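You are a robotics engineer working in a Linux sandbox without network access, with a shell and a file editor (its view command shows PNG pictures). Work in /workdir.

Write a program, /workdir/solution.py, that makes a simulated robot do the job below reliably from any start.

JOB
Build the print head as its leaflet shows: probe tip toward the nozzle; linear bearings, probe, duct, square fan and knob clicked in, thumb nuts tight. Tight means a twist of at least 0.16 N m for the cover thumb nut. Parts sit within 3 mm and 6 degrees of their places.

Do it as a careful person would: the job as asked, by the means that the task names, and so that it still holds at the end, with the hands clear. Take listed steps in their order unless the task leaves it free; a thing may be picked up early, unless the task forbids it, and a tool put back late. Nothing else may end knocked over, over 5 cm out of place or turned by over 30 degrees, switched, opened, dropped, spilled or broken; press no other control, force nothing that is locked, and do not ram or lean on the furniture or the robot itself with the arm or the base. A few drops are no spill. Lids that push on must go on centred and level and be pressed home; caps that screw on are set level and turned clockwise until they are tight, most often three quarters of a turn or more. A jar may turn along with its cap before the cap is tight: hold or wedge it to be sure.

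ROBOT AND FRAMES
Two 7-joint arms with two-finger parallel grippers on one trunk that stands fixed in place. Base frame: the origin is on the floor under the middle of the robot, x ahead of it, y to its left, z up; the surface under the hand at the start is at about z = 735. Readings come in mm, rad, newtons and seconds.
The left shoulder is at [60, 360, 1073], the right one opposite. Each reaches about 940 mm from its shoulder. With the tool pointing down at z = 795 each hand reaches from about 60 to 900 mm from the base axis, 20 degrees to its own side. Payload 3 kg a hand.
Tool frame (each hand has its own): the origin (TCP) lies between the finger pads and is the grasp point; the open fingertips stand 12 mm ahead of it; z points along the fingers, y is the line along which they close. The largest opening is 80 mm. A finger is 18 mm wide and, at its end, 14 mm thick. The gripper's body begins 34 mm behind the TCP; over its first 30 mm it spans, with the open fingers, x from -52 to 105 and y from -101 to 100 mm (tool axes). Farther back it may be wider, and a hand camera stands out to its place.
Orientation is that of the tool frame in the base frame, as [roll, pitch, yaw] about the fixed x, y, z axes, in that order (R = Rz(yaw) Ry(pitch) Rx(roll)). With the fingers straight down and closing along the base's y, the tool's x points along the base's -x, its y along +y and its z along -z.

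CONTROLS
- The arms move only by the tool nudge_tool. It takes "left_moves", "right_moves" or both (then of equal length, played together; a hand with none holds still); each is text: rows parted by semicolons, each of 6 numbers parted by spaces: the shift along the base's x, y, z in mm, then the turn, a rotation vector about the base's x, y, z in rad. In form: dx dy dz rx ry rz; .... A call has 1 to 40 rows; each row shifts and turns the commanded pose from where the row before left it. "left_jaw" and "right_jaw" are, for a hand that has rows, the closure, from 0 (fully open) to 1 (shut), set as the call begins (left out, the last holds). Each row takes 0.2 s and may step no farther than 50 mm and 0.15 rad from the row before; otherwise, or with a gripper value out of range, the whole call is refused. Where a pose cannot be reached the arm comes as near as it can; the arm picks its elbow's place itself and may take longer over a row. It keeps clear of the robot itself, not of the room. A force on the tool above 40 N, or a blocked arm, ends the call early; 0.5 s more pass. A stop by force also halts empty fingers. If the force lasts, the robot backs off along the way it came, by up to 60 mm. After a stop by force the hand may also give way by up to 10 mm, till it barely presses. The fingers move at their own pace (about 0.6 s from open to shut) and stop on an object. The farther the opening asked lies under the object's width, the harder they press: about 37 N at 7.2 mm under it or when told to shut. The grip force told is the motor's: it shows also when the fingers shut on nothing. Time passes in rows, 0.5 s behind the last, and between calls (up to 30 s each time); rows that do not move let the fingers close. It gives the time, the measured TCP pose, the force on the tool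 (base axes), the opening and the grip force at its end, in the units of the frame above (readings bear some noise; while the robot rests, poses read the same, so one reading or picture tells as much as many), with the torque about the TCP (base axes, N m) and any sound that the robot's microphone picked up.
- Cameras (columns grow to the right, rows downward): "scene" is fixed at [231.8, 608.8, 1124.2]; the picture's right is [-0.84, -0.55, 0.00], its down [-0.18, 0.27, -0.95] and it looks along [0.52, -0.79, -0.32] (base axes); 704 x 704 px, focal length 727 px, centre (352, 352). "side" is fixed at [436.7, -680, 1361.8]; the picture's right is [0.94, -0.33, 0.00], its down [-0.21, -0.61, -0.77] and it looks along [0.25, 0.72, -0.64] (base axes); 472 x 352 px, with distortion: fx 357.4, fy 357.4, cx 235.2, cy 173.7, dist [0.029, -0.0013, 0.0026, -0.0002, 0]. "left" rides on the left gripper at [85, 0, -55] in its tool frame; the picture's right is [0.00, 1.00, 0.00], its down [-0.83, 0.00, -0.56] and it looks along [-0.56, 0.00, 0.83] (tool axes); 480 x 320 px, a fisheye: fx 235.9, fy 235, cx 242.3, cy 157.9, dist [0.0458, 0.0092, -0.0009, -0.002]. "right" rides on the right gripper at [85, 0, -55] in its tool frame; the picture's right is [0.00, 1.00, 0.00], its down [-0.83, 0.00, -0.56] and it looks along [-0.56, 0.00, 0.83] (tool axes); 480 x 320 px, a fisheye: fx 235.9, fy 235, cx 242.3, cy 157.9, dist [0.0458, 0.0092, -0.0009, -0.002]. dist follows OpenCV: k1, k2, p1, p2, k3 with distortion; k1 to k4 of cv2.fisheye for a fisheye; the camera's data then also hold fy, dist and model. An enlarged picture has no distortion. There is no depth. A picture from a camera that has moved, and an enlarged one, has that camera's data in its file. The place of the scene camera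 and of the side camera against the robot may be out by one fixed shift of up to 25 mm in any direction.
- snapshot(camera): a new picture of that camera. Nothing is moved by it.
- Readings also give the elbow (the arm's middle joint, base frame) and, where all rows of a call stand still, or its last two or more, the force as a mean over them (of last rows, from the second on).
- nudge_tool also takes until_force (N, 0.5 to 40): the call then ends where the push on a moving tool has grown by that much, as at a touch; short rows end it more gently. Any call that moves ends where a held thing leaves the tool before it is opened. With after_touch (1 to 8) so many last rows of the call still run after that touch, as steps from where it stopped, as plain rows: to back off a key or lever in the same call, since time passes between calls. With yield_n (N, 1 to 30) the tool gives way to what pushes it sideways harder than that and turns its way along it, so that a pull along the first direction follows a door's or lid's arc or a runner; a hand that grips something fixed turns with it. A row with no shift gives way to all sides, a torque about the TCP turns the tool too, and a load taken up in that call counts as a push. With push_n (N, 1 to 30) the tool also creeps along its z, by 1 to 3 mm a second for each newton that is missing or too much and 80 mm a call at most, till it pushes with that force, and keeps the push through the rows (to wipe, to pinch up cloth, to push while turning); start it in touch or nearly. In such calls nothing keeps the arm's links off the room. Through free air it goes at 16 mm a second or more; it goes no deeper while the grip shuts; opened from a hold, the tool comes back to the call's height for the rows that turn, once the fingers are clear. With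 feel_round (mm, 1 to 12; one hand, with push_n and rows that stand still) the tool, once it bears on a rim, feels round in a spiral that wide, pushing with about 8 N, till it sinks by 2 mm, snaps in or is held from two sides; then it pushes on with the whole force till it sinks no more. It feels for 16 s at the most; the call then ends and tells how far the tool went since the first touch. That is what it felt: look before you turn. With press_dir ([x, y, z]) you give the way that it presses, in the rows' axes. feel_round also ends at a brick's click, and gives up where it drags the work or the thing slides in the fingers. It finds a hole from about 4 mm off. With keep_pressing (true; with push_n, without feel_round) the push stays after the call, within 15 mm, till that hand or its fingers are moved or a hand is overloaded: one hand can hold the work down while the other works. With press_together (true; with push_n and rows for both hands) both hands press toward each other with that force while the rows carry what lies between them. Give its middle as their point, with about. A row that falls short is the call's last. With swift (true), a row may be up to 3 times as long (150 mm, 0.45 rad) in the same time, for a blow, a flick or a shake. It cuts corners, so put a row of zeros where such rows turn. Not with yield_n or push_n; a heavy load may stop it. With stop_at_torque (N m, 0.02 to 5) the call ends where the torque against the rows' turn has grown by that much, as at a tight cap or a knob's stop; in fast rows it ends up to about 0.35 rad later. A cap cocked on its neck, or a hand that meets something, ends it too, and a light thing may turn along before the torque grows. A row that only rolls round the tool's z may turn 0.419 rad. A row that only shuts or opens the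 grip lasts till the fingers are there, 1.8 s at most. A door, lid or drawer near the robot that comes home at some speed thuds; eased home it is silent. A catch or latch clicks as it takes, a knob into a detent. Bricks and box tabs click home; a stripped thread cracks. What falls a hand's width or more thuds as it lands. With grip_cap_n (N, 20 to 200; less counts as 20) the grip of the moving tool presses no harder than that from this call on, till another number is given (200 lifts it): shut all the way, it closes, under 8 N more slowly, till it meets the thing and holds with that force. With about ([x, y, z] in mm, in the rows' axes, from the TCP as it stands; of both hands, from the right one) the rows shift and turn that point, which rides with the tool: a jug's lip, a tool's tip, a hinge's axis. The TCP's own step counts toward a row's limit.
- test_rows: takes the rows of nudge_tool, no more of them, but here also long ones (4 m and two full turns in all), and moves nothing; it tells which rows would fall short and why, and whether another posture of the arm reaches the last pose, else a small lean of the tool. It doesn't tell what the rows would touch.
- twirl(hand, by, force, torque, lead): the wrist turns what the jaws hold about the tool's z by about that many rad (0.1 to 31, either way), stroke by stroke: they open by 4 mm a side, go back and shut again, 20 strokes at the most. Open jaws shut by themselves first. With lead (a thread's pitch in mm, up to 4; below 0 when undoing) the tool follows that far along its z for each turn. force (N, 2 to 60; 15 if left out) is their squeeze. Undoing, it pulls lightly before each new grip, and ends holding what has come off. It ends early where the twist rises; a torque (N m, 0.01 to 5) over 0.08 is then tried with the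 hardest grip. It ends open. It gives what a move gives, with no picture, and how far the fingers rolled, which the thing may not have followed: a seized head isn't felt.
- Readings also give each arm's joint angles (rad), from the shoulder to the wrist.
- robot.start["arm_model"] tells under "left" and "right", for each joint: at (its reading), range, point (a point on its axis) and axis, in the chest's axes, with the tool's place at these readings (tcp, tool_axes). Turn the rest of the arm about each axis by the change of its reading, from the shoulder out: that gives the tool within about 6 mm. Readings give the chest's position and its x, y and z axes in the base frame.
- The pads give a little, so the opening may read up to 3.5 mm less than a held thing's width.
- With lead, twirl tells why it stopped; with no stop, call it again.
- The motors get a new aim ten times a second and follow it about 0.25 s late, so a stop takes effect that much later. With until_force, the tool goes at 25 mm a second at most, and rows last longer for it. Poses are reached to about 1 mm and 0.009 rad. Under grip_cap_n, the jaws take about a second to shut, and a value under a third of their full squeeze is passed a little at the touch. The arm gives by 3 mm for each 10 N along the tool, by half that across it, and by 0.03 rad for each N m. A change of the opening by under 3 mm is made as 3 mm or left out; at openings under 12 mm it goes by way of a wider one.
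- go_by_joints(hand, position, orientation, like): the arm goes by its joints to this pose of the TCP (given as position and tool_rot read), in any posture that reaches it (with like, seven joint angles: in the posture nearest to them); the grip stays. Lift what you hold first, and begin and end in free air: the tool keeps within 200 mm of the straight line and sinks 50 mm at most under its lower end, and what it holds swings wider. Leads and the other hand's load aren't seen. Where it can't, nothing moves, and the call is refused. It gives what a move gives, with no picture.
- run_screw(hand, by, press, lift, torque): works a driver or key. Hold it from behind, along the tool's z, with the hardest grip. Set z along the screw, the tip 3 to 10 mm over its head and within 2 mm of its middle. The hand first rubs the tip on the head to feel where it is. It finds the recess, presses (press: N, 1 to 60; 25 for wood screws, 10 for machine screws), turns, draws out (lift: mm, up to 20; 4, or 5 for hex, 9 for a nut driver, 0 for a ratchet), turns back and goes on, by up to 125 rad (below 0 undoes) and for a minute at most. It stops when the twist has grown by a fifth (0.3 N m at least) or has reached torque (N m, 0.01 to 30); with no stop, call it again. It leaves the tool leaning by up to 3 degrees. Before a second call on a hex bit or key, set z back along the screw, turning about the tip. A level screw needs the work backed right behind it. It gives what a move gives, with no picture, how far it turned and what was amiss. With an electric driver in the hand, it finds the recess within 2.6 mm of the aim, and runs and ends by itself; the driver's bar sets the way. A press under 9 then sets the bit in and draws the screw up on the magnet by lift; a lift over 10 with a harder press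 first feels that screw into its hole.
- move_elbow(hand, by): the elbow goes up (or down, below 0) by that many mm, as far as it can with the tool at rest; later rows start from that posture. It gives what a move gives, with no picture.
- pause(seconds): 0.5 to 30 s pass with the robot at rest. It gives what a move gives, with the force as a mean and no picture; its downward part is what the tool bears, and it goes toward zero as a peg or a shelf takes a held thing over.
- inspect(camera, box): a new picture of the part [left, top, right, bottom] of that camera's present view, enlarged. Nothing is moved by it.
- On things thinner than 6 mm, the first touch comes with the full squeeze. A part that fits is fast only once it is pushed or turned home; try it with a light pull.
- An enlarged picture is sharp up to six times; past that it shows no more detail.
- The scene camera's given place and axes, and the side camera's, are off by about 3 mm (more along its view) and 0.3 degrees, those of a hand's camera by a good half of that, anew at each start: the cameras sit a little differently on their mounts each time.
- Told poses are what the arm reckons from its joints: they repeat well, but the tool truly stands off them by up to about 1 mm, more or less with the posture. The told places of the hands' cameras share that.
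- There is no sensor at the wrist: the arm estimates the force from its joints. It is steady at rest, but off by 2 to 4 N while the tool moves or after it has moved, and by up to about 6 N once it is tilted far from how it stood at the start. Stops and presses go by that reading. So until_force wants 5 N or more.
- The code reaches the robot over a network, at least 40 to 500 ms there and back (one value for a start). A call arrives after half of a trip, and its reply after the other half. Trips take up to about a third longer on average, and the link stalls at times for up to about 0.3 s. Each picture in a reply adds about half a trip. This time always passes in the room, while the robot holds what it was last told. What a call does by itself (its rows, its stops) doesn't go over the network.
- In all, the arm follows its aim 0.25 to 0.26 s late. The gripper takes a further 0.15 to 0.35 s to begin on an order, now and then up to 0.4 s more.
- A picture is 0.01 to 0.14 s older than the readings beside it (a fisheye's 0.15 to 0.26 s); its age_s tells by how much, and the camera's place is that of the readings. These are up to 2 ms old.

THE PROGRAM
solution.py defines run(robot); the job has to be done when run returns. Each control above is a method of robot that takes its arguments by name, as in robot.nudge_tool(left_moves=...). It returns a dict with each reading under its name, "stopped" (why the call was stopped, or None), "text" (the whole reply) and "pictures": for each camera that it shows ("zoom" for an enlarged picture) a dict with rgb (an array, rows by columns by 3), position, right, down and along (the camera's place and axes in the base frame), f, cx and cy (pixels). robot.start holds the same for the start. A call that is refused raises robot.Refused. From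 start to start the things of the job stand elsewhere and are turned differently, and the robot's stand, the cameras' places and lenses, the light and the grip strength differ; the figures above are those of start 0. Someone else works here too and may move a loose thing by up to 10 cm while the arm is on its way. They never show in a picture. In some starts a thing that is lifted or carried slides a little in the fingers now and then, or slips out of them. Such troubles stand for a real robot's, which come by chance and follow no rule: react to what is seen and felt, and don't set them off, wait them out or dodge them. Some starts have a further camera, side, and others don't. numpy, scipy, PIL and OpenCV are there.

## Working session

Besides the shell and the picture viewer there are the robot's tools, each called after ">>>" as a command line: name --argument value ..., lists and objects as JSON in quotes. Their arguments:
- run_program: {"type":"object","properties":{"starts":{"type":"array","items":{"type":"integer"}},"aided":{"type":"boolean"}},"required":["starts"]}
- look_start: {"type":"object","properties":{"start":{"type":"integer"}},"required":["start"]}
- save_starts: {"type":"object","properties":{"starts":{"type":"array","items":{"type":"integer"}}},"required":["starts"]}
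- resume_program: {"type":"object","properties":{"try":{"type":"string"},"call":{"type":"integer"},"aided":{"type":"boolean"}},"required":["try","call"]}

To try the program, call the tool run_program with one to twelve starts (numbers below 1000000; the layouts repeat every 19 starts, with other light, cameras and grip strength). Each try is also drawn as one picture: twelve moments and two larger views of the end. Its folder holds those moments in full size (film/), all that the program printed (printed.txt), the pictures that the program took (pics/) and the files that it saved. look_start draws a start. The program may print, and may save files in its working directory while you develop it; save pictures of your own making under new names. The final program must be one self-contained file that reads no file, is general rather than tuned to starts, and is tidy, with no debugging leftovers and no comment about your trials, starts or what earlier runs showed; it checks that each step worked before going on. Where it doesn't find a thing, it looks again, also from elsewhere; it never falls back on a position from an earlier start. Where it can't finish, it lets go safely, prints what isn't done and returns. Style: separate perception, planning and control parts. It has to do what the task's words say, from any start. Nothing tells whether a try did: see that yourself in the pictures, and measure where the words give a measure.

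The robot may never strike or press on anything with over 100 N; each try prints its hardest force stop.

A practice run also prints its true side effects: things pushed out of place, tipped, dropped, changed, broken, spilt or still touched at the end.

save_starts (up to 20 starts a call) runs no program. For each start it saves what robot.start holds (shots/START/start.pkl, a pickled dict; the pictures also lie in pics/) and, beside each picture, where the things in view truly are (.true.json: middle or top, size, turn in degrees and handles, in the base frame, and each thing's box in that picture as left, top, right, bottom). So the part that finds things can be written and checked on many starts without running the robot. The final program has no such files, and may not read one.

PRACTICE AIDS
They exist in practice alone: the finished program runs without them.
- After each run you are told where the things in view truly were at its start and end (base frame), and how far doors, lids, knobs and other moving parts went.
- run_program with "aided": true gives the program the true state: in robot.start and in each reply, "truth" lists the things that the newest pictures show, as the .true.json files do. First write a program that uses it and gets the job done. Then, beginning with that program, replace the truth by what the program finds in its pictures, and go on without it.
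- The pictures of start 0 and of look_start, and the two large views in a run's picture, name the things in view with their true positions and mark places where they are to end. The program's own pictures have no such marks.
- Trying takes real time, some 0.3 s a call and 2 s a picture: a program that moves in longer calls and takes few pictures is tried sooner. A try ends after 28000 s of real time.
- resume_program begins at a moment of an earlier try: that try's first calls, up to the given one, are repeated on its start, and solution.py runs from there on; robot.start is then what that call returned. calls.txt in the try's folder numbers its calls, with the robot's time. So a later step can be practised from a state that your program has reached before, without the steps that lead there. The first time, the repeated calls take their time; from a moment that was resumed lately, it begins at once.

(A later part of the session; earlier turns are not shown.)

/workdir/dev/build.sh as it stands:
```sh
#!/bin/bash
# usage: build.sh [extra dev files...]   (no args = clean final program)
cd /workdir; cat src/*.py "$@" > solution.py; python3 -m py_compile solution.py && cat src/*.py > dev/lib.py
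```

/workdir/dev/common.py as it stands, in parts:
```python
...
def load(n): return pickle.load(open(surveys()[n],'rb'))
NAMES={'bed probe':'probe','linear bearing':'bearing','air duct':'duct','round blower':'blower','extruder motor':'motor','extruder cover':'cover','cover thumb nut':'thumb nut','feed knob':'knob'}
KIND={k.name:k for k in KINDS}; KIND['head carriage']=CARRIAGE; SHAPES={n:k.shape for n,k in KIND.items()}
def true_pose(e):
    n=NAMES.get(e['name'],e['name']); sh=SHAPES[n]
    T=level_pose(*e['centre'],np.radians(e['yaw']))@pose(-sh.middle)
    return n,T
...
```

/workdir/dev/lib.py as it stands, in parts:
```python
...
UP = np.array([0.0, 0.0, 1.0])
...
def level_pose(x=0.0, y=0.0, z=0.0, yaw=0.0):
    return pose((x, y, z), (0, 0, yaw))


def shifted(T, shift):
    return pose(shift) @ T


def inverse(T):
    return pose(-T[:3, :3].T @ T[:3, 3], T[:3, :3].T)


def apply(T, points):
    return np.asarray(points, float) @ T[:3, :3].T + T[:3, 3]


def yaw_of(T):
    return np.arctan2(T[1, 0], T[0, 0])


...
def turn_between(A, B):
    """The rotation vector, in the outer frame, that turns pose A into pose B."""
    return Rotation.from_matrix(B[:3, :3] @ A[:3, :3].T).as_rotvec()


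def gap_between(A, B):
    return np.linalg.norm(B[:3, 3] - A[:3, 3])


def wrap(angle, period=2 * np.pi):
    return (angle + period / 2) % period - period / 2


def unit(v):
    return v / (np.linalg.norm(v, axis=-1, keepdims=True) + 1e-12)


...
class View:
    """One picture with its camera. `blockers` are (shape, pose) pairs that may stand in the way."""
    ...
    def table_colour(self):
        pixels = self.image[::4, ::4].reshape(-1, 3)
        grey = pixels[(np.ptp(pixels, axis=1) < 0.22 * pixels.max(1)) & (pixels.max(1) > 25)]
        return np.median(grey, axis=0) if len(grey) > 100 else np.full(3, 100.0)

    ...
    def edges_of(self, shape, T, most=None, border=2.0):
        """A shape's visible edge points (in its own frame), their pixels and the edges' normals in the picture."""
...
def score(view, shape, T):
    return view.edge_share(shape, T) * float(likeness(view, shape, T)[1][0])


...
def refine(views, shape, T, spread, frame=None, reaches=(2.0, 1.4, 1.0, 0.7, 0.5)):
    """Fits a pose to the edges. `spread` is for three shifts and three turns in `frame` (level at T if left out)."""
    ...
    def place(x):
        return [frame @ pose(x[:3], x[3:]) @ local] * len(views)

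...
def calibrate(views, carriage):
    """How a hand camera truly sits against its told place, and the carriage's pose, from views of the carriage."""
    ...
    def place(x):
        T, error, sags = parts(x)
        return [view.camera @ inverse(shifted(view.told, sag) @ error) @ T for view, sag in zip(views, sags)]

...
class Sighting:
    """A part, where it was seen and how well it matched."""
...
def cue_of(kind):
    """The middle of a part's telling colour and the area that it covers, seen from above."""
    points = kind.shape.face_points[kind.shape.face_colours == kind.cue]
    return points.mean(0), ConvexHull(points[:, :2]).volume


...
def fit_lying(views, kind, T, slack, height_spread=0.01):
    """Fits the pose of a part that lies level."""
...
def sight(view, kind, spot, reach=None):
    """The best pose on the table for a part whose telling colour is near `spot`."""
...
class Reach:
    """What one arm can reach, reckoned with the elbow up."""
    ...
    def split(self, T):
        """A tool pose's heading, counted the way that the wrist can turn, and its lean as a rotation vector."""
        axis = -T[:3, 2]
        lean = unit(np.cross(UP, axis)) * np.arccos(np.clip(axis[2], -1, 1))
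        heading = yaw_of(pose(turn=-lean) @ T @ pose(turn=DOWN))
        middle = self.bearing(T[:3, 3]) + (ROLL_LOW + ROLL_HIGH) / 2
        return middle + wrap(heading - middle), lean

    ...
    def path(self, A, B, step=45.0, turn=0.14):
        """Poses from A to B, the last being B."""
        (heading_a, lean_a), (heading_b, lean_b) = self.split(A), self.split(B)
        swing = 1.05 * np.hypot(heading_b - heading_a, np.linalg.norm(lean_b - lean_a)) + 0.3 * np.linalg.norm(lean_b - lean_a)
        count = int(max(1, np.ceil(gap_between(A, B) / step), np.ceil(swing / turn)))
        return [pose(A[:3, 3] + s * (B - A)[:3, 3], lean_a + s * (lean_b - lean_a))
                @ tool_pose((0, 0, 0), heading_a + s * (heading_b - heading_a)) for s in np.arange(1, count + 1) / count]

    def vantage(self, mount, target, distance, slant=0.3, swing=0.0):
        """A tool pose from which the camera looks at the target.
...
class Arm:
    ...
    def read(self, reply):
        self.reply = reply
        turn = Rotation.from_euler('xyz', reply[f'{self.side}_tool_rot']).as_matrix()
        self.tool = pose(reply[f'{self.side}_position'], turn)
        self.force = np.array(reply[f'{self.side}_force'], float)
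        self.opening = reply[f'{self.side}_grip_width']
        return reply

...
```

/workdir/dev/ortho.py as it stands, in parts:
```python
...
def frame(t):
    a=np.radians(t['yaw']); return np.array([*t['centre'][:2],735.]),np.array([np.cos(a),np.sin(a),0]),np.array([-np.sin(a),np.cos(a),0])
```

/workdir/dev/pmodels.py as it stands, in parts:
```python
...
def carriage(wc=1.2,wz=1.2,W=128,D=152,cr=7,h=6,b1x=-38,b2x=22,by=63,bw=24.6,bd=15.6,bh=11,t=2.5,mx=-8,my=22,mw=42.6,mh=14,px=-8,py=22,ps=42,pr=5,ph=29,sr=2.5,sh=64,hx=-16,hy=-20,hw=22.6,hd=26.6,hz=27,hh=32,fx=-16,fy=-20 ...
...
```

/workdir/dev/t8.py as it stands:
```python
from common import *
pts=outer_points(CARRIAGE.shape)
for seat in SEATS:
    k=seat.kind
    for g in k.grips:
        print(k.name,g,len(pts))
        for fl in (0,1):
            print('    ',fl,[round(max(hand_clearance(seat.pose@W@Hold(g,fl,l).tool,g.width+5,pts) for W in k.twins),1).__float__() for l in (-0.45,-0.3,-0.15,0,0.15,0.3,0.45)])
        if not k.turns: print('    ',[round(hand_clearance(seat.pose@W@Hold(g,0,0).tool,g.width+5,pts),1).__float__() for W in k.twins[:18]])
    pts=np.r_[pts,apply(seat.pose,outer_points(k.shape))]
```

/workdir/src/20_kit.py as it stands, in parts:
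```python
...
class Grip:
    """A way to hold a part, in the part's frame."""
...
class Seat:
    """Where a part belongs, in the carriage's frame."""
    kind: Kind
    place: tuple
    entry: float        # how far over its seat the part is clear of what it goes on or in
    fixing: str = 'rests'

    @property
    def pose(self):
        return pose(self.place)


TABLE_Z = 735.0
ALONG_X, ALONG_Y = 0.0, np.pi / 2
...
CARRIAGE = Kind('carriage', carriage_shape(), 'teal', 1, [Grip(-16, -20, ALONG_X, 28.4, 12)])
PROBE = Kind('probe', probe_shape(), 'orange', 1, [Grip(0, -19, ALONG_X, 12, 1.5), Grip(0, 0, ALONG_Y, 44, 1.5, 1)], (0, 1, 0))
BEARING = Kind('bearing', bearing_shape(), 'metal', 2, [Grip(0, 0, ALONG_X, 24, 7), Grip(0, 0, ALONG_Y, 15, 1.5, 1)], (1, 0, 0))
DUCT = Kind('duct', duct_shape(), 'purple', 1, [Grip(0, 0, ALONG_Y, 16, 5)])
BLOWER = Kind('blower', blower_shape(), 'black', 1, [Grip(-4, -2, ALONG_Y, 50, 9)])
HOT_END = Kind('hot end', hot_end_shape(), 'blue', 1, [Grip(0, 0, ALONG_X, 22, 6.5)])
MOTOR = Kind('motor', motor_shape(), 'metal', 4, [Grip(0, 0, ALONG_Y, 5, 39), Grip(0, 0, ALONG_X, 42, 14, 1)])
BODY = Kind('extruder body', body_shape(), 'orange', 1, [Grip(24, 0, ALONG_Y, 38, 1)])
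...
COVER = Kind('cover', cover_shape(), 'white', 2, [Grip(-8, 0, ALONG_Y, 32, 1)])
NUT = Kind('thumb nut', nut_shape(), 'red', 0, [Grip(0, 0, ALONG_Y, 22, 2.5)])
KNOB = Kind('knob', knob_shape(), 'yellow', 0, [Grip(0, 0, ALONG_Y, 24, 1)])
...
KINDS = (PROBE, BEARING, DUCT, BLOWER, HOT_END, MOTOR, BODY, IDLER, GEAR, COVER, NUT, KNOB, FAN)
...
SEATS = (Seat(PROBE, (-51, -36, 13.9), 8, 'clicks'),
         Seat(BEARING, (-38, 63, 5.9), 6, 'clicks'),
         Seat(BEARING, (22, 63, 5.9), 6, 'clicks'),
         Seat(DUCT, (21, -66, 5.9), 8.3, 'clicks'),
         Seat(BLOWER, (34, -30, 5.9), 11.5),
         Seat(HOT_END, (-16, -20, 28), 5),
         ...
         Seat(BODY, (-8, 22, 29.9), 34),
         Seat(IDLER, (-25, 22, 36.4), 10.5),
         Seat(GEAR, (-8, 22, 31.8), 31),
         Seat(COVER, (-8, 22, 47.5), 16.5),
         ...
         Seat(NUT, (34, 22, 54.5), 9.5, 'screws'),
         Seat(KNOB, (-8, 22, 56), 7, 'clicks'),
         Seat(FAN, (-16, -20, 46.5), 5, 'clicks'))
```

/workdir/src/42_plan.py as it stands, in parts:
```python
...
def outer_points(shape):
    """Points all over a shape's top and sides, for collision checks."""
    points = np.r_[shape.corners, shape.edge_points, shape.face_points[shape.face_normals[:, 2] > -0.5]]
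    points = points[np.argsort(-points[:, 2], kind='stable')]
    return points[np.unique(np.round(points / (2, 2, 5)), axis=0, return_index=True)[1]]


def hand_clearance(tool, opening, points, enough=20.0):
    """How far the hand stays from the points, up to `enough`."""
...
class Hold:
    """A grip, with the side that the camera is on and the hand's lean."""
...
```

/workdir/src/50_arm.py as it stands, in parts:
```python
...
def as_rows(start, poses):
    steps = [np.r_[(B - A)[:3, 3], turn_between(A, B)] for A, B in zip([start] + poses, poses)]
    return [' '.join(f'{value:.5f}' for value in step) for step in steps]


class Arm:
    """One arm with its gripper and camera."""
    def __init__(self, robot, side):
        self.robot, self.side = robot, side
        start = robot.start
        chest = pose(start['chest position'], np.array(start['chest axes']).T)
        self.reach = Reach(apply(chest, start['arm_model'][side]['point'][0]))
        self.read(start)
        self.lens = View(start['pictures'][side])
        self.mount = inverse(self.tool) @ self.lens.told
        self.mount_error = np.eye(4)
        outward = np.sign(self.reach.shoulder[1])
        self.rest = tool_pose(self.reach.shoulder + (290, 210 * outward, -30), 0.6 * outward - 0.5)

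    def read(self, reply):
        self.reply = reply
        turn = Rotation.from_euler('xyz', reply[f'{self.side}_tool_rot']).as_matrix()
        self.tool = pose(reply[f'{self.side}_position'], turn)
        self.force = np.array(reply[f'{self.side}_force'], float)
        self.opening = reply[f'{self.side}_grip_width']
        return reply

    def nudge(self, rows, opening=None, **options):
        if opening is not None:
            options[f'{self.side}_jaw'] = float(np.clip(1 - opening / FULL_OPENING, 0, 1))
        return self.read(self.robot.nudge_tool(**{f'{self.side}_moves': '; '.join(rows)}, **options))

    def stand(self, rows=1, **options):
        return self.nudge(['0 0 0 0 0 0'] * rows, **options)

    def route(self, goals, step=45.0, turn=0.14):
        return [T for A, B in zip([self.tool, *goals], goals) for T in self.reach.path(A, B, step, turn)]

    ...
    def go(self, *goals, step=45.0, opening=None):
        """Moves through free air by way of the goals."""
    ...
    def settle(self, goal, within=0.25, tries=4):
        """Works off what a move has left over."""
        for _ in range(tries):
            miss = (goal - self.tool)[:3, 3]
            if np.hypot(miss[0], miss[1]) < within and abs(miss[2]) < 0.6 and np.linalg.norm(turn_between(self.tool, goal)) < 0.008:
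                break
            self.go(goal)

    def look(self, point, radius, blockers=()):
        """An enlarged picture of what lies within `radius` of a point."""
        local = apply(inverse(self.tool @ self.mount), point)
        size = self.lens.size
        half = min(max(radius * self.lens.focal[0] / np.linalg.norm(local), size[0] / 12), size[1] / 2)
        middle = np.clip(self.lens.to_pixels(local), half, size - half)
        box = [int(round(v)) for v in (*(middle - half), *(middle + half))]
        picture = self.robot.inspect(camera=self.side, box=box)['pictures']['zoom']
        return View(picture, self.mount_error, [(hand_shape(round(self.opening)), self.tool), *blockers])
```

```bash
cd /workdir; python3 - <<'EOF'
s=open('src/20_kit.py').read()
s=s.replace("    fixing: str = 'rests'\n","    fixing: str = 'rests'\n    slide: float = 0.0  # the last stretch, down which it slides by itself because the hand has no room\n    host: Kind = None   # the part that it goes on, if not the carriage\n")
s=s.replace("Grip(0, -19,","Grip(0, -20,").replace("[Grip(0, 0, ALONG_Y, 16, 5)]","[Grip(-8, 1.5, ALONG_X, 38, 4), Grip(0, 0, ALONG_Y, 16, 5, 0.5)]")
s=s.replace("[Grip(-4, -2, ALONG_Y, 50, 9)]","[Grip(-15, -1.2, ALONG_Y, 51.6, 8.5)]").replace("Seat(BLOWER, (34, -30, 5.9), 11.5)","Seat(BLOWER, (34, -30, 5.9), 11.5, slide=7.5)")
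s=s.replace("36.4), 10.5)","36.4), 10.5, host=BODY)").replace("31.8), 31)","31.8), 31, host=MOTOR)").replace("56), 7, 'clicks')","56), 7, 'clicks', host=MOTOR)")
open('src/20_kit.py','w').write(s)
s=open('dev/t8.py').read()
s=s.replace("seat.pose@W","shifted(seat.pose,(0,0,seat.slide))@W").replace("g.width+5","g.width+4").replace("for g in k.grips:","for g in k.grips if k.name in sys.argv else ():")
open('dev/t8.py','w').write(s)
EOF
cat > src/34_bench.py <<'EOF'
@dataclass
class Bench:
    """What is known of the things on the table."""
    carriage: np.ndarray = None
    seated: dict = field(default_factory=dict)      # seat: the part's pose in the carriage's frame
    loose: list = field(default_factory=list)
    clutter: np.ndarray = field(default_factory=lambda: np.zeros((0, 3)))

    def mounted(self):
        return [(seat.kind.shape, self.carriage @ T) for seat, T in self.seated.items()]

    def built(self):
        return [(CARRIAGE.shape, self.carriage)] + self.mounted()

    def obstacles(self, but=None):
        things = self.built() + [(seen.kind.shape, seen.pose) for seen in self.loose if seen is not but]
        return np.concatenate([apply(T, outer_points(shape)) for shape, T in things] + [self.clutter])

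    def target(self, seat):
        """Where a part has to go, given how its host has come to sit."""
        for host, T in self.seated.items():
            if host.kind is seat.host:
                twin = min((T @ W for W in host.kind.twins), key=lambda T: abs(yaw_of(T)))
                return self.carriage @ pose((*apply(twin @ inverse(host.pose), seat.place)[:2], seat.place[2]))
        return self.carriage @ seat.pose


EOF
cat >> src/42_plan.py <<'EOF'
@dataclass
class Stance:
    """One way to have a hold at one place."""
    twin: np.ndarray    # which of the part's like poses it is for
    cost: float


def holds_of(kind):
    flips = (False,) if kind.turns != 1 and all(grip.x == grip.y == 0 for grip in kind.grips) else (False, True)
    return [Hold(grip, flipped, lean) for grip in kind.grips for flipped in flips for lean in LEANS]


def best_stance(reach, kind, hold, T, obstacles, play, room):
    """The best of the like ways to hold a part at T, or None. The fingers open by `play`; `room` is the clearance wished for."""
    options = []
    for twin in kind.twins:
        tool = T @ twin @ hold.tool
        margin = min(reach.margin(tool), reach.margin(shifted(tool, 60 * UP)))
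        if margin > 4:
            clearance = hand_clearance(tool, hold.grip.width + play, obstacles, room)
            if clearance > 0:
                options.append(Stance(twin, 2 * (1 - clearance / room) ** 2 + np.exp(-margin / 15)))
    return min(options, key=lambda stance: stance.cost, default=None)


@dataclass
class Carry:
    """How one arm takes a part from one place to another."""
    side: str
    hold: Hold
    take: Stance
    put: Stance

    @property
    def cost(self):
        return self.hold.grip.cost + 3 * abs(self.hold.lean) + self.take.cost + self.put.cost


LEANS = (0.0, 0.15, -0.15, 0.3, -0.3, 0.45, -0.45)
TAKE_PLAY, PUT_PLAY = 14.0, 4.0


def plan_carry(reaches, bench, part, seat):
    obstacles = bench.obstacles(but=part)
    target = shifted(bench.target(seat), seat.slide * UP)
    carries = []
    for (side, reach), hold in itertools.product(reaches.items(), holds_of(part.kind)):
        if seat.fixing == 'screws' and hold.lean:
            continue
        put = best_stance(reach, part.kind, hold, target, obstacles, PUT_PLAY, 2.0)
        take = put and best_stance(reach, part.kind, hold, part.pose, obstacles, TAKE_PLAY, 12.0)
        if take:
            carries.append(Carry(side, hold, take, put))
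    return min(carries, key=lambda carry: carry.cost, default=None)


def plan_way(reach, start, goal, obstacles, opening, load=None):
    """Goals that lead up, across and down, as low as the things on the table allow. `load` are points in the tool's frame."""
    for height in np.arange(min(start[2, 3], goal[2, 3]), TABLE_Z + 330, 15):
        goals = [shifted(T, max(0.0, height - T[2, 3]) * UP) for T in (start, goal)]
        if all(passes(T, obstacles, opening, load) for T in reach.path(*goals, 20.0, 0.2)[:-1]):
            return goals + [goal]
    return [shifted(T, max(0.0, TABLE_Z + 200 - T[2, 3]) * UP) for T in (start, goal)] + [goal]


def passes(tool, obstacles, opening, load):
    if load is not None:
        points = apply(tool, load)
        if np.all((obstacles > points.min(0) - 12) & (obstacles < points.max(0) + 12), axis=1).any():
            return False
    return hand_clearance(tool, opening, obstacles[obstacles[:, 2] > tool[2, 3] - 60], 14.0) >= 14


EOF
dev/build.sh dev/x_survey.py; cd dev; python3 t8.py probe duct blower "drive gear"; cat > t9.py <<'EOF'
from common import *
R={'left':Reach(np.array([60,360,1073.])),'right':Reach(np.array([60,-360,1073.]))}
for n in range(19):
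    tr=[true_pose(e) for e in load(n)['truth']]
    for _,T in tr: T[2,3]=735
    b=Bench(tr[0][1]); b.loose=[Sighting(KIND[m],T) for m,T in tr[1:]]; o=[]; t=time.time()
    for seat in SEATS:
        p=next(p for p in b.loose if p.kind is seat.kind); c=plan_carry(R,b,p,seat)
        o.append('%s%.1f'%(c.side[0],c.cost) if c else '--'+seat.kind.name[:5]); b.loose.remove(p); b.seated[seat]=seat.pose
    print(n,' '.join(o),'%.0fs'%(time.time()-t))
EOF
python3 t9.py
```

```text
probe Grip(x=0, y=-20, closing=0.0, width=12, tips=1.5, cost=0.0) 4010
     0 [-2.5, 0.8, 0.7, 2.4, 1.3, 0.5, 0.3]
     1 [0.3, 0.5, 1.3, 2.4, 3.2, 0.8, -2.5]
probe Grip(x=0, y=0, closing=1.5707963267948966, width=44, tips=1.5, cost=1) 4010
     0 [2.1, 0.1, -1.4, -2.5, -1.8, -0.5, -1.4]
     1 [-1.4, -0.5, -1.8, -2.5, -1.4, 0.1, 2.1]
duct Grip(x=-8, y=1.5, closing=0.0, width=38, tips=4, cost=0.0) 4954
     0 [-4.0, 0.3, 2.7, 4.0, 3.8, 3.8, 3.7]
     1 [3.7, 3.8, 3.8, 4.0, 3.8, -1.0, -6.1]
duct Grip(x=0, y=0, closing=1.5707963267948966, width=16, tips=5, cost=0.5) 4954
     0 [-3.5, 0.5, -1.7, -7.0, -8.0, -8.4, -8.1]
     1 [-8.1, -8.4, -8.0, -7.0, -1.7, 0.5, -3.5]
blower Grip(x=-15, y=-1.2, closing=1.5707963267948966, width=51.6, tips=8.5, cost=0.0) 5252
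     0 [1.0, 1.0, 1.1, 1.0, -1.9, -3.2, -3.6]
     1 [-3.6, -3.2, -1.9, 1.0, 1.1, 1.0, 1.0]
drive gear Grip(x=0, y=0, closing=1.5707963267948966, width=14, tips=6, cost=0.0) 8706
     0 [1.3, 1.2, 1.1, 0.7, 1.1, 1.2, 1.3]
     1 [1.3, 1.2, 1.1, 0.7, 1.1, 1.2, 1.3]
     [-0.3, 0.6, -0.2, -1.6, -3.7, -5.7, -6.8, -6.7, -6.8, -6.8, -7.3, -7.2, -6.8, -5.7, -3.7, -1.6, -0.2, 0.7]
0 --probe --beari r1.8 r0.0 r0.5 r0.2 r0.7 r0.8 l1.9 r1.4 --cover --thumb --thumb r1.1 r0.1 1s
1 r0.0 l0.9 l0.8 r0.1 r1.1 r0.5 l0.0 l0.4 r0.1 r0.8 l0.0 r0.0 l0.0 l0.0 r0.0 4s
2 r0.0 r0.6 r0.5 r0.0 r0.5 l1.1 r0.0 l0.5 r0.1 r0.8 r0.0 r0.0 r0.0 r0.0 r0.0 4s
3 r0.0 r0.5 r1.8 r0.0 r0.5 r0.1 l0.0 l0.4 r0.1 l0.8 l0.0 r0.0 l0.0 l0.0 r0.0 4s
4 l0.0 l0.5 r0.5 r0.0 r0.5 l0.1 l0.0 l0.5 r0.1 l0.8 r0.0 l0.0 l0.0 l0.0 r0.0 4s
5 r0.0 r0.6 l0.5 r0.0 r0.5 l3.1 l0.0 r0.7 r0.1 l0.8 r0.0 r0.0 l0.0 r0.0 r0.0 4s
6 r0.0 r0.5 r0.5 l0.0 r0.5 r0.1 r0.0 l0.4 r0.1 r0.8 l0.0 l0.0 l0.0 r0.0 r0.0 3s
7 l0.0 l0.5 r0.5 l0.0 r0.5 r0.1 l0.0 l0.4 r0.1 r0.8 r0.0 r0.0 r0.0 r0.0 r0.0 4s
8 l0.2 r0.5 r0.5 l0.0 r0.5 r0.1 l0.0 l0.4 r0.1 r0.8 r0.0 l0.0 l0.0 l0.0 l0.2 3s
9 l1.0 l0.5 r0.7 l0.0 r0.5 l0.1 r0.0 l0.4 l0.1 l0.8 r0.0 r0.0 r0.0 r0.0 r0.0 4s
10 l0.0 l0.5 r0.5 r0.0 r0.6 r0.1 r0.0 r0.4 r0.1 l0.8 l0.0 r0.0 r0.0 r0.0 r0.0 4s
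11 l0.0 r0.5 l0.5 r0.0 l0.5 r0.1 l0.0 l1.0 l0.1 r0.9 l0.0 l0.0 r0.0 l0.0 l0.0 3s
12 r0.0 r0.5 r0.5 r0.0 r0.5 r0.1 l0.0 l0.4 l0.1 l0.8 l0.0 l0.0 r0.0 l0.0 l0.8 4s
13 --probe --beari r3.4 r0.1 r0.7 l0.7 l1.4 --extru r2.7 r3.2 r1.2 --thumb r0.4 r1.0 l0.6 1s
14 r0.0 r0.6 r0.5 l0.0 r0.5 r0.1 l0.0 l0.4 l0.1 r0.8 r0.0 l0.0 l0.0 r0.0 r0.0 4s
15 r2.4 l0.6 l0.5 r0.0 r0.5 r0.5 l0.0 l0.4 r0.1 l0.8 r0.0 r0.0 r0.0 l0.0 r0.0 4s
16 r0.0 l0.5 r0.6 r0.0 r0.5 r0.1 l0.0 l0.4 r0.3 r0.8 l0.0 l0.0 r0.0 l0.0 r0.0 4s
17 l0.0 l0.5 r0.5 r0.0 r0.5 l0.1 l0.0 l0.4 r0.1 l0.8 r0.0 l0.0 r0.0 r0.0 r0.0 4s
18 l0.0 r1.7 r0.5 l0.8 r0.6 l0.1 r0.0 l0.4 r0.1 l0.8 r0.0 l0.0 l0.0 l0.0 l0.0 4s
```

```bash
cd /workdir
python3 - <<'EOF'
s=open('src/50_arm.py').read()
s=s.replace('''    def look(self''','''    def lower(self, goal, force, step=3.0):
        """Goes down to the goal unless the push grows by `force` first. Tells whether it touched."""
        over = shifted(goal, max(0.0, self.tool[2, 3] - goal[2, 3] - 0.5) * UP)
        step = max(step, gap_between(over, goal) / 36)
        return bool(self.nudge(as_rows(self.tool, [over] + self.reach.path(over, goal, step)), until_force=force)['stopped'])

    def rise(self, by, step=15.0):
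        self.go(shifted(self.tool, by * UP), step=step)

    def open(self, opening):
        self.stand(opening=opening)

    def look(self''')
s=s.replace("        return [T for A, B in zip([self.tool, *goals], goals) for T in self.reach.path(A, B, step, turn)]",
"        legs = [(A, B) for A, B in zip([self.tool, *goals], goals) if B is goals[-1] or not np.allclose(A, B)]\n        return [T for A, B in legs for T in self.reach.path(A, B, step, turn)]")
open('src/50_arm.py','w').write(s)
EOF
cat > dev/x_log.py <<'EOF'
import pickle,time,sys,traceback
np.set_printoptions(precision=2,suppress=True,linewidth=200)
LOG=[]
NAMES={'bed probe':'probe','linear bearing':'bearing','air duct':'duct','round blower':'blower','extruder motor':'motor','extruder cover':'cover','cover thumb nut':'thumb nut','feed knob':'knob','head carriage':'carriage'}
KIND={k.name:k for k in KINDS+(CARRIAGE,)}
def true_pose(e):
    k=KIND[NAMES.get(e['name'],e['name'])]
    return k,level_pose(*e['centre'],np.radians(e['yaw']))@pose(-k.shape.middle)
class Spy:
    def __init__(s,r): s.r=r; s.start=r.start; s.Refused=r.Refused; s.n=0; s.truth=r.start.get('truth'); s.f=open('calls2.txt','w'); s.pic=None
    def __getattr__(s,name):
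        def call(**k):
            o=getattr(s.r,name)(**k); s.n+=1
            if o.get('pictures'):
                s.pic=list(o['pictures'].values())[0]; s.pic['n']=s.n; s.truth=o.get('truth')
            side='left' if 'left_moves' in k or k.get('hand')=='left' else 'right'
            if f'{side}_position' in o:
                kk={a:(b.count(';')+1 if 'moves' in a else round(b,3) if isinstance(b,float) else b) for a,b in k.items()}
                extra=[l for l in o['text'].split('\n') if not l.startswith(('left','right','time_s','chest'))]
                print(s.n,'t%.0f'%o['time_s'],name,kk,o[side+'_position'],'F',o[side+'_force'],'M',o[side+'_moment'],'w',o[side+'_grip_width'],o[side+'_gripper_force'],'|',' '.join(extra)[:400],file=s.f,flush=True)
            else: print(s.n,name,k.get('camera'),file=s.f,flush=True)
            return o
        return call
_vinit=View.__init__
def _init(self,picture,*a,**k):
    _vinit(self,picture,*a,**k); self.picture=picture; self.args=(a,k)
View.__init__=_init
def d6(A,B): 
    D=inverse(A)@B; return '%s %s'%(D[:3,3],np.degrees(turn_between(np.eye(4),D)).round(1))
def shot(tag,view,items):
    z=2; im=np.clip(np.asarray(view.picture['rgb'],float)*min(2.5,120/view.table_colour.mean()),0,255).astype(np.uint8)
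    im=cv2.resize(im,None,fx=z,fy=z,interpolation=cv2.INTER_CUBIC)
    for i,(sh,T) in enumerate(items):
        for p in ((view.edges_of(sh,T)[1]+0.5)*z-0.5).round().astype(int): im[p[1],p[0]]=[(255,0,255),(255,255,0)][min(i,1)]
    cv2.imwrite('v%03d_%s.jpg'%(view.picture.get('n',0),tag.replace(' ','_')),im[...,::-1],[cv2.IMWRITE_JPEG_QUALITY,93])
def keep(tag,views,**k):
    def nm(sh): return next((q.name for q in KIND.values() if q.shape is sh),None) or int(round(2*sh.corners[:,1][sh.corners[:,2]>11].__abs__().min()))
    LOG.append(dict(tag=tag,views=[dict(pic=v.picture,err=inverse(v.told)@v.camera,blockers=[(nm(s),T) for s,T in v.blockers],table=v.table_colour) for v in views],**k))
EOF
cat > dev/x_try1.py <<'EOF'
def take(arm,bench,part,carry):
    kind=part.kind; G=carry.take.twin@carry.hold.tool; grip=carry.hold.grip
    tool=part.pose@G; side=unit(tool[:3,0]*(1,1,0))
    top=part.pose[2,3]+kind.shape.high[2]
    cam=part.middle+180*(np.cos(0.25-min(0,carry.hold.lean))*UP+np.sin(0.25-min(0,carry.hold.lean))*side)
    high=shifted(tool,cam-(tool@arm.mount)[:3,3])
    arm.go(*plan_way(arm.reach,arm.tool,high,bench.obstacles(),80),opening=80)
    v1=arm.look(part.middle,kind.shape.radius+18)
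    s=sight(v1,kind,apply(part.pose,cue_of(kind)[0]))
    P=min((s.pose@W for W in kind.twins),key=lambda T:abs(wrap(yaw_of(T)-yaw_of(part.pose))))
    if not kind.turns: P=pose(P[:3,3],part.pose[:3,:3])
    tool=P@G; low=shifted(tool,(top+20-tool[2,3])*UP)
    arm.go(shifted(low,(high[2,3]-low[2,3])*UP*0.7),low,opening=grip.width+TAKE_PLAY); arm.stand()
    v2=arm.look(s.middle,kind.shape.radius+8)
    P2=fit_lying([v1,v2],kind,P,0.6,1.0)
    print(' seen %.2f'%s.score,'2nd',d6(P,P2),'scores %.2f %.2f'%(score(v1,kind.shape,P2),score(v2,kind.shape,P2)))
    shot(kind.name+'_high',v1,[(kind.shape,P2)]); shot(kind.name+'_low',v2,[(kind.shape,P2)])
    tool=P2@G
    touched=arm.lower(tool,8,5); arm.settle(tool,0.35,2)
    v3=arm.look(s.middle,kind.shape.radius+8); shot(kind.name+'_open',v3,[(kind.shape,P2)]); t3=arm.tool
    arm.open(0); H=inverse(arm.tool)@P2@carry.take.twin
    print(' touched',touched,'miss',d6(tool,arm.tool),'width',arm.opening,'of',grip.width)
    keep('take',[v1,v2,v3],kind=kind.name,P=P2,tool=arm.tool,t3=t3,width=arm.opening)
    arm.rise(25)
    return H
def put(arm,bench,seat,carry,H,robot):
    kind=seat.kind; sh=kind.shape
    N=inverse(carry.hold.tool); H0=N.copy(); H0[[0,2],3]=(H@inverse(N))[[0,2],3]+N[[0,2],3]
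    goal=lambda H,up=0: shifted(bench.target(seat)@carry.put.twin@inverse(H),up*UP)
    up=max(seat.entry+35,78-seat.place[2])
    arm.go(*plan_way(arm.reach,arm.tool,goal(H0,up),bench.obstacles(),arm.opening,apply(H0,sh.corners)))
    def look(r): return arm.look((bench.target(seat)[:3,3]+seat.entry*UP+arm.tool[:3,3])/2,r,bench.mounted()+[(sh,arm.tool@H0)])
    v1=look(75); C=bench.carriage
    C1=refine([v1],CARRIAGE.shape,C,(2,2,1,.002,.002,.02),reaches=(4,3,2,1.4,1,.7)); bench.carriage=C1
    arm.go(goal(H0,seat.entry+5),step=20)
    v2=look(60)
    C2=refine([v1,v2],CARRIAGE.shape,C1,(2,2,1,.002,.002,.02)); bench.carriage=C2
    C3=refine([v2],CARRIAGE.shape,C1,(2,2,1,.002,.002,.02))
    print(' car',d6(C,C1),'|',d6(C1,C2),'|',d6(C2,C3),'%.2f'%score(v2,CARRIAGE.shape,C2))
    v3=arm.look(apply(arm.tool@H0,sh.middle),sh.radius+6); T=arm.tool
    rz=0.05 if carry.hold.grip.width<6 else 0.01 if kind.turns else 1e-4
    H1=inverse(T)@refine([v3],sh,T@H0,(.3,.7,.3,.01,.03,rz),T)
    H2=inverse(T)@refine([v3],sh,T@H0,(3,1,3,.01,.05,rz),T,reaches=(3,2,1.4,1,.7,.5))
    print(' hand',d6(np.eye(4),H1@inverse(H0)),'| free',d6(np.eye(4),H2@inverse(H0)),'%.2f %.2f'%(score(v3,sh,T@H1),score(v3,sh,T@H2)),'w',arm.opening)
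    shot(kind.name+'_car',v2,[(CARRIAGE.shape,C2)]); shot(kind.name+'_hand',v3,[(sh,T@H1)])
    keep('put',[v1,v2,v3],kind=kind.name,C=C2,tool=T,H0=H0,H1=H1)
    arm.go(goal(H1,seat.entry+3)); arm.settle(goal(H1,seat.entry+2.5))
    def tell(t): print(' ',t,'at',d6(bench.target(seat)@carry.put.twin,arm.tool@H1),'F',arm.force,arm.reply['stopped'],{k:v for k,v in arm.reply.items() if 'sound' in k or 'hear' in k})
    tell('hover')
    arm.lower(goal(H1,seat.slide or -4),7,1.5); tell('down')
    left=(arm.tool@H1-bench.target(seat))[2,3]
    if seat.fixing=='clicks' and left<seat.entry-1.5:
        arm.lower(shifted(arm.tool,-16*UP),15 if kind is PROBE else 29,1); tell('press')
    if seat.fixing=='screws':
        o=arm.read(robot.twirl(hand=arm.side,by=25,force=30,torque=0.22,lead=0.8)); tell('twirl'); print(o['text'][:500])
    else: arm.open(carry.hold.grip.width+PUT_PLAY)
    arm.rise(40+seat.entry); arm.open(80)
    S=bench.target(seat)
    v=arm.look(S[:3,3],70,bench.mounted()+[(sh,S)])
    bench.carriage=C4=refine([v],CARRIAGE.shape,C2,(2,2,.3,.001,.001,.02)); S=bench.target(seat)
    v.blockers=v.blockers[:-1]+[(CARRIAGE.shape,C4)]
    S2=refine([v],sh,S,(.4,.4,2,.02,.02,.02 if kind.turns else 1e-4),reaches=(3,2,1.4,1,.7,.5))
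    print(' after: car',d6(C2,C4),'part',d6(S,S2),'%.2f'%score(v,sh,S2)); shot(kind.name+'_after',v,[(sh,S2)])
    keep('after',[v],kind=kind.name,C=C4,S=S,S2=S2)
    if robot.truth:
        tr=[true_pose(e) for e in robot.truth if e['name'] in NAMES or e['name'] in KIND]; Ct=[T for k,T in tr if k is CARRIAGE]
        ps=[T for k,T in tr if k is kind]
        if Ct and ps: print(' truth',d6(Ct[0]@seat.pose,min(ps,key=lambda T:gap_between(T,S))))
    bench.seated[seat]=inverse(C4)@S2
def run(robot):
    robot=Spy(robot); t0=time.time()
    arms={s:Arm(robot,s) for s in ('left','right')}
    tr=[true_pose(e) for e in robot.start['truth']]
    for _,T in tr: T[2,3]=735
    bench=Bench(tr[0][1]); bench.loose=[Sighting(k,T) for k,T in tr[1:]]
    arms['right'].go(arms['right'].rest)
    try:
        for a in arms.values():
            vs=[]; c=bench.carriage[:3,3]+15*UP
            for slant,swing in ((0.1,0),(0.65,1.0),(0.7,-0.5),(0.5,-2.0)):
                a.go(a.reach.vantage(a.mount,c,270,slant,swing)); vs.append(a.look(c,105))
            a.mount_error,bench.carriage=calibrate(vs,bench.carriage); a.go(a.rest)
        last=None
        for seat in SEATS:
            part=next(p for p in bench.loose if p.kind is seat.kind)
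            carry=plan_carry({s:a.reach for s,a in arms.items()},bench,part,seat); arm=arms[carry.side]
            print('==',seat.kind.name,carry.side,carry.hold.flipped,carry.hold.lean,'call',robot.n)
            if last and last is not arm: last.go(*plan_way(last.reach,last.tool,last.rest,bench.obstacles(),80))
            last=arm
            try:
                H=take(arm,bench,part,carry); bench.loose.remove(part); put(arm,bench,seat,carry,H,robot)
            except Trouble as e:
                print('TROUBLE',e); break
    except Exception: traceback.print_exc(file=sys.stdout)
    pickle.dump(LOG,open('log.pkl','wb')); print('real',time.time()-t0)
EOF
dev/build.sh dev/x_log.py dev/x_try1.py
```

```text
(no output)
```

>>> run_program --starts '[4]' --aided true

```text
start 4: the program ran to its end; ended at 180 s after 117 calls; force stops 0; side effects: none; picture: runs/010_start4/film.png
truly, at the start (base frame, mm): head carriage middle [484.0, -4.0, 767.0], turned -93.0 degrees; extruder motor middle [507.0, 171.0, 763.0], turned 69.0 degrees; extruder body middle [516.0, 261.0, 744.0], turned 164.0 degrees; drive gear middle [561.0, 123.0, 742.0], turned 178.0 degrees; idler wheel middle [354.0, 19.0, 740.0], turned 5.0 degrees; extruder cover middle [378.0, 221.0, 738.0], turned -46.0 degrees; hot end middle [622.0, -9.0, 743.0], turned 104.0 degrees; round blower middle [583.0, -195.0, 742.0], turned 97.0 degrees; cover thumb nut middle [607.0, 188.0, 741.0], turned 125.0 degrees; cover thumb nut middle [603.0, 77.0, 741.0], turned 120.0 degrees; feed knob middle [362.0, -314.0, 740.0], turned 47.0 degrees; square fan middle [504.0, -288.0, 740.0], turned 157.0 degrees; air duct middle [444.0, -146.0, 746.0], turned -62.0 degrees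; bed probe middle [341.0, -84.0, 741.0], turned -109.0 degrees; linear bearing middle [298.0, -254.0, 742.0], turned -5.0 degrees; linear bearing middle [303.0, 30.0, 742.0], turned -54.0 degrees
truly, at the end (base frame, mm): head carriage middle [488.0, -7.0, 767.0], turned -94.0 degrees; extruder motor middle [507.0, 171.0, 763.0], turned 69.0 degrees; extruder body middle [516.0, 261.0, 744.0], turned 164.0 degrees; drive gear middle [561.0, 123.0, 742.0], turned 178.0 degrees; idler wheel middle [354.0, 19.0, 740.0], turned 5.0 degrees; extruder cover middle [378.0, 221.0, 738.0], turned -46.0 degrees; hot end middle [622.0, -9.0, 743.0], turned 104.0 degrees; round blower middle [583.0, -195.0, 742.0], turned 97.0 degrees; cover thumb nut middle [607.0, 188.0, 741.0], turned 125.0 degrees; cover thumb nut middle [603.0, 77.0, 741.0], turned 120.0 degrees; feed knob middle [362.0, -314.0, 740.0], turned 47.0 degrees; square fan middle [504.0, -288.0, 740.0], turned 157.0 degrees; air duct middle [422.0, -15.0, 754.0], turned -97.0 degrees; bed probe middle [450.0, 47.0, 755.0], turned -94.0 degrees; linear bearing middle [555.0, 26.0, 748.0], turned 86.0 degrees; linear bearing middle [549.0, -34.0, 748.0], turned -94.0 degrees
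ed by as much as was asked; the commanded pose now lies on the row's line, as far along as the tool got {}
 after: car [0.12 0.63 0.5 ] [ 0.  -0.  -0.1] part [ 1.38  0.38 -1.14] [-0.4  1.2  0.6] 0.98
 truth [-0.59  1.47 -0.45] [  -0.   -0. -180.]
== bearing right False 0.0 call 69
 seen 0.92 2nd [-0.01 -0.03 -0.1 ] [-0. -0.  0.] scores 0.93 0.98
 touched False miss [ 0.06  0.2  -0.9 ] [-0.4  0.1 -0.4] width 23.2 of 24
 car [1.81 2.35 1.24] [ 0. -0. -0.] | [ 0.06 -0.06  0.08] [-0.  0. -0.] | [ 0.06 -0.06  0.  ] [ 0.  0. -0.] 0.86
 hand [ 0.24 -0.08  0.27] [ 0.4  1.6 -0.1] | free [-4.65 -0.56  3.43] [ 0.  -1.1 -0.7] 0.56 0.73 w 23.2
  hover at [-0.07 -0.07  8.36] [0.1 0.2 0.3] F [-1.8  0.6  2.1] None {}
  down at [ 0.8  -0.26 -0.94] [-0.1 -0.3 -0.2] F [0.7 1.4 2.4] stopped in row 9 (right hand): the force on the tool changed by as much as was asked; the commanded pose now lies on the row's line, as far along as the tool got {}
  press at [ 0.36 -1.22 -1.64] [-0.4 -0.3 -0.2] F [ 0.  -0.6  4.9] stopped in row 16 (right hand): the force on the tool changed by as much as was asked; the commanded pose now lies on the row's line, as far along as the tool got {'heard': 'snap'}
 after: car [0.99 0.59 0.02] [-0.  -0.  -0.3] part [-0.   -0.53 -1.17] [ 0.6  0.2 -0.6] 0.99
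 truth [ 0.68 -0.27 -0.45] [0. 0. 0.]
== duct right True 0.0 call 97
 seen 0.91 2nd [ 0.12 -0.14  0.48] [ 0.  0. -0.] scores 0.91 0.92
 touched False miss [ 0.05  0.21 -0.02] [-0.2  0.  -0.1] width 37.7 of 38
 car [ 0.2  -0.04  0.14] [0.1 0.2 0.1] | [ 0.03  0.13 -0.07] [ 0.2 -0.1  0. ] | [ 0.32 -0.26  0.17] [-0.1 -0.   0. ] 0.91
 hand [ 0.55 -1.64 -0.69] [ 0.2 -0.3  0.2] | free [ 0.69 -1.66 -0.78] [ 0.1 -0.4 -0. ] 0.86 0.86 w 37.6
  hover at [ 0.21  0.11 11.03] [ 0.  -0.2 -0.1] F [ 0.3 -0.5  2.8] None {}
  down at [-0.42  0.53  8.65] [ 0.2  0.2 -0.1] F [ 1.3 -0.5  0.7] stopped in row 6 (right hand): the force on the tool changed by as much as was asked; the commanded pose now lies on the row's line, as far along as the tool got {}
 after: car [0.26 0.08 0.13] [-0.  0. -0.] part [-0.18 -0.58  2.27] [ 0.1  0.8 -2.2] 0.90
 truth [-0.48  0.3   1.55] [ 0.  0. -3.]
Traceback (most recent call last):
  File "solution.py", line 1186, in run
    carry=plan_carry({s:a.reach for s,a in arms.items()},bench,part,seat); arm=arms[carry.side]
                                                                                    ^^^^^^^^^^
AttributeError: 'NoneType' object has no attribute 'side'
real 163.98646569252014
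```

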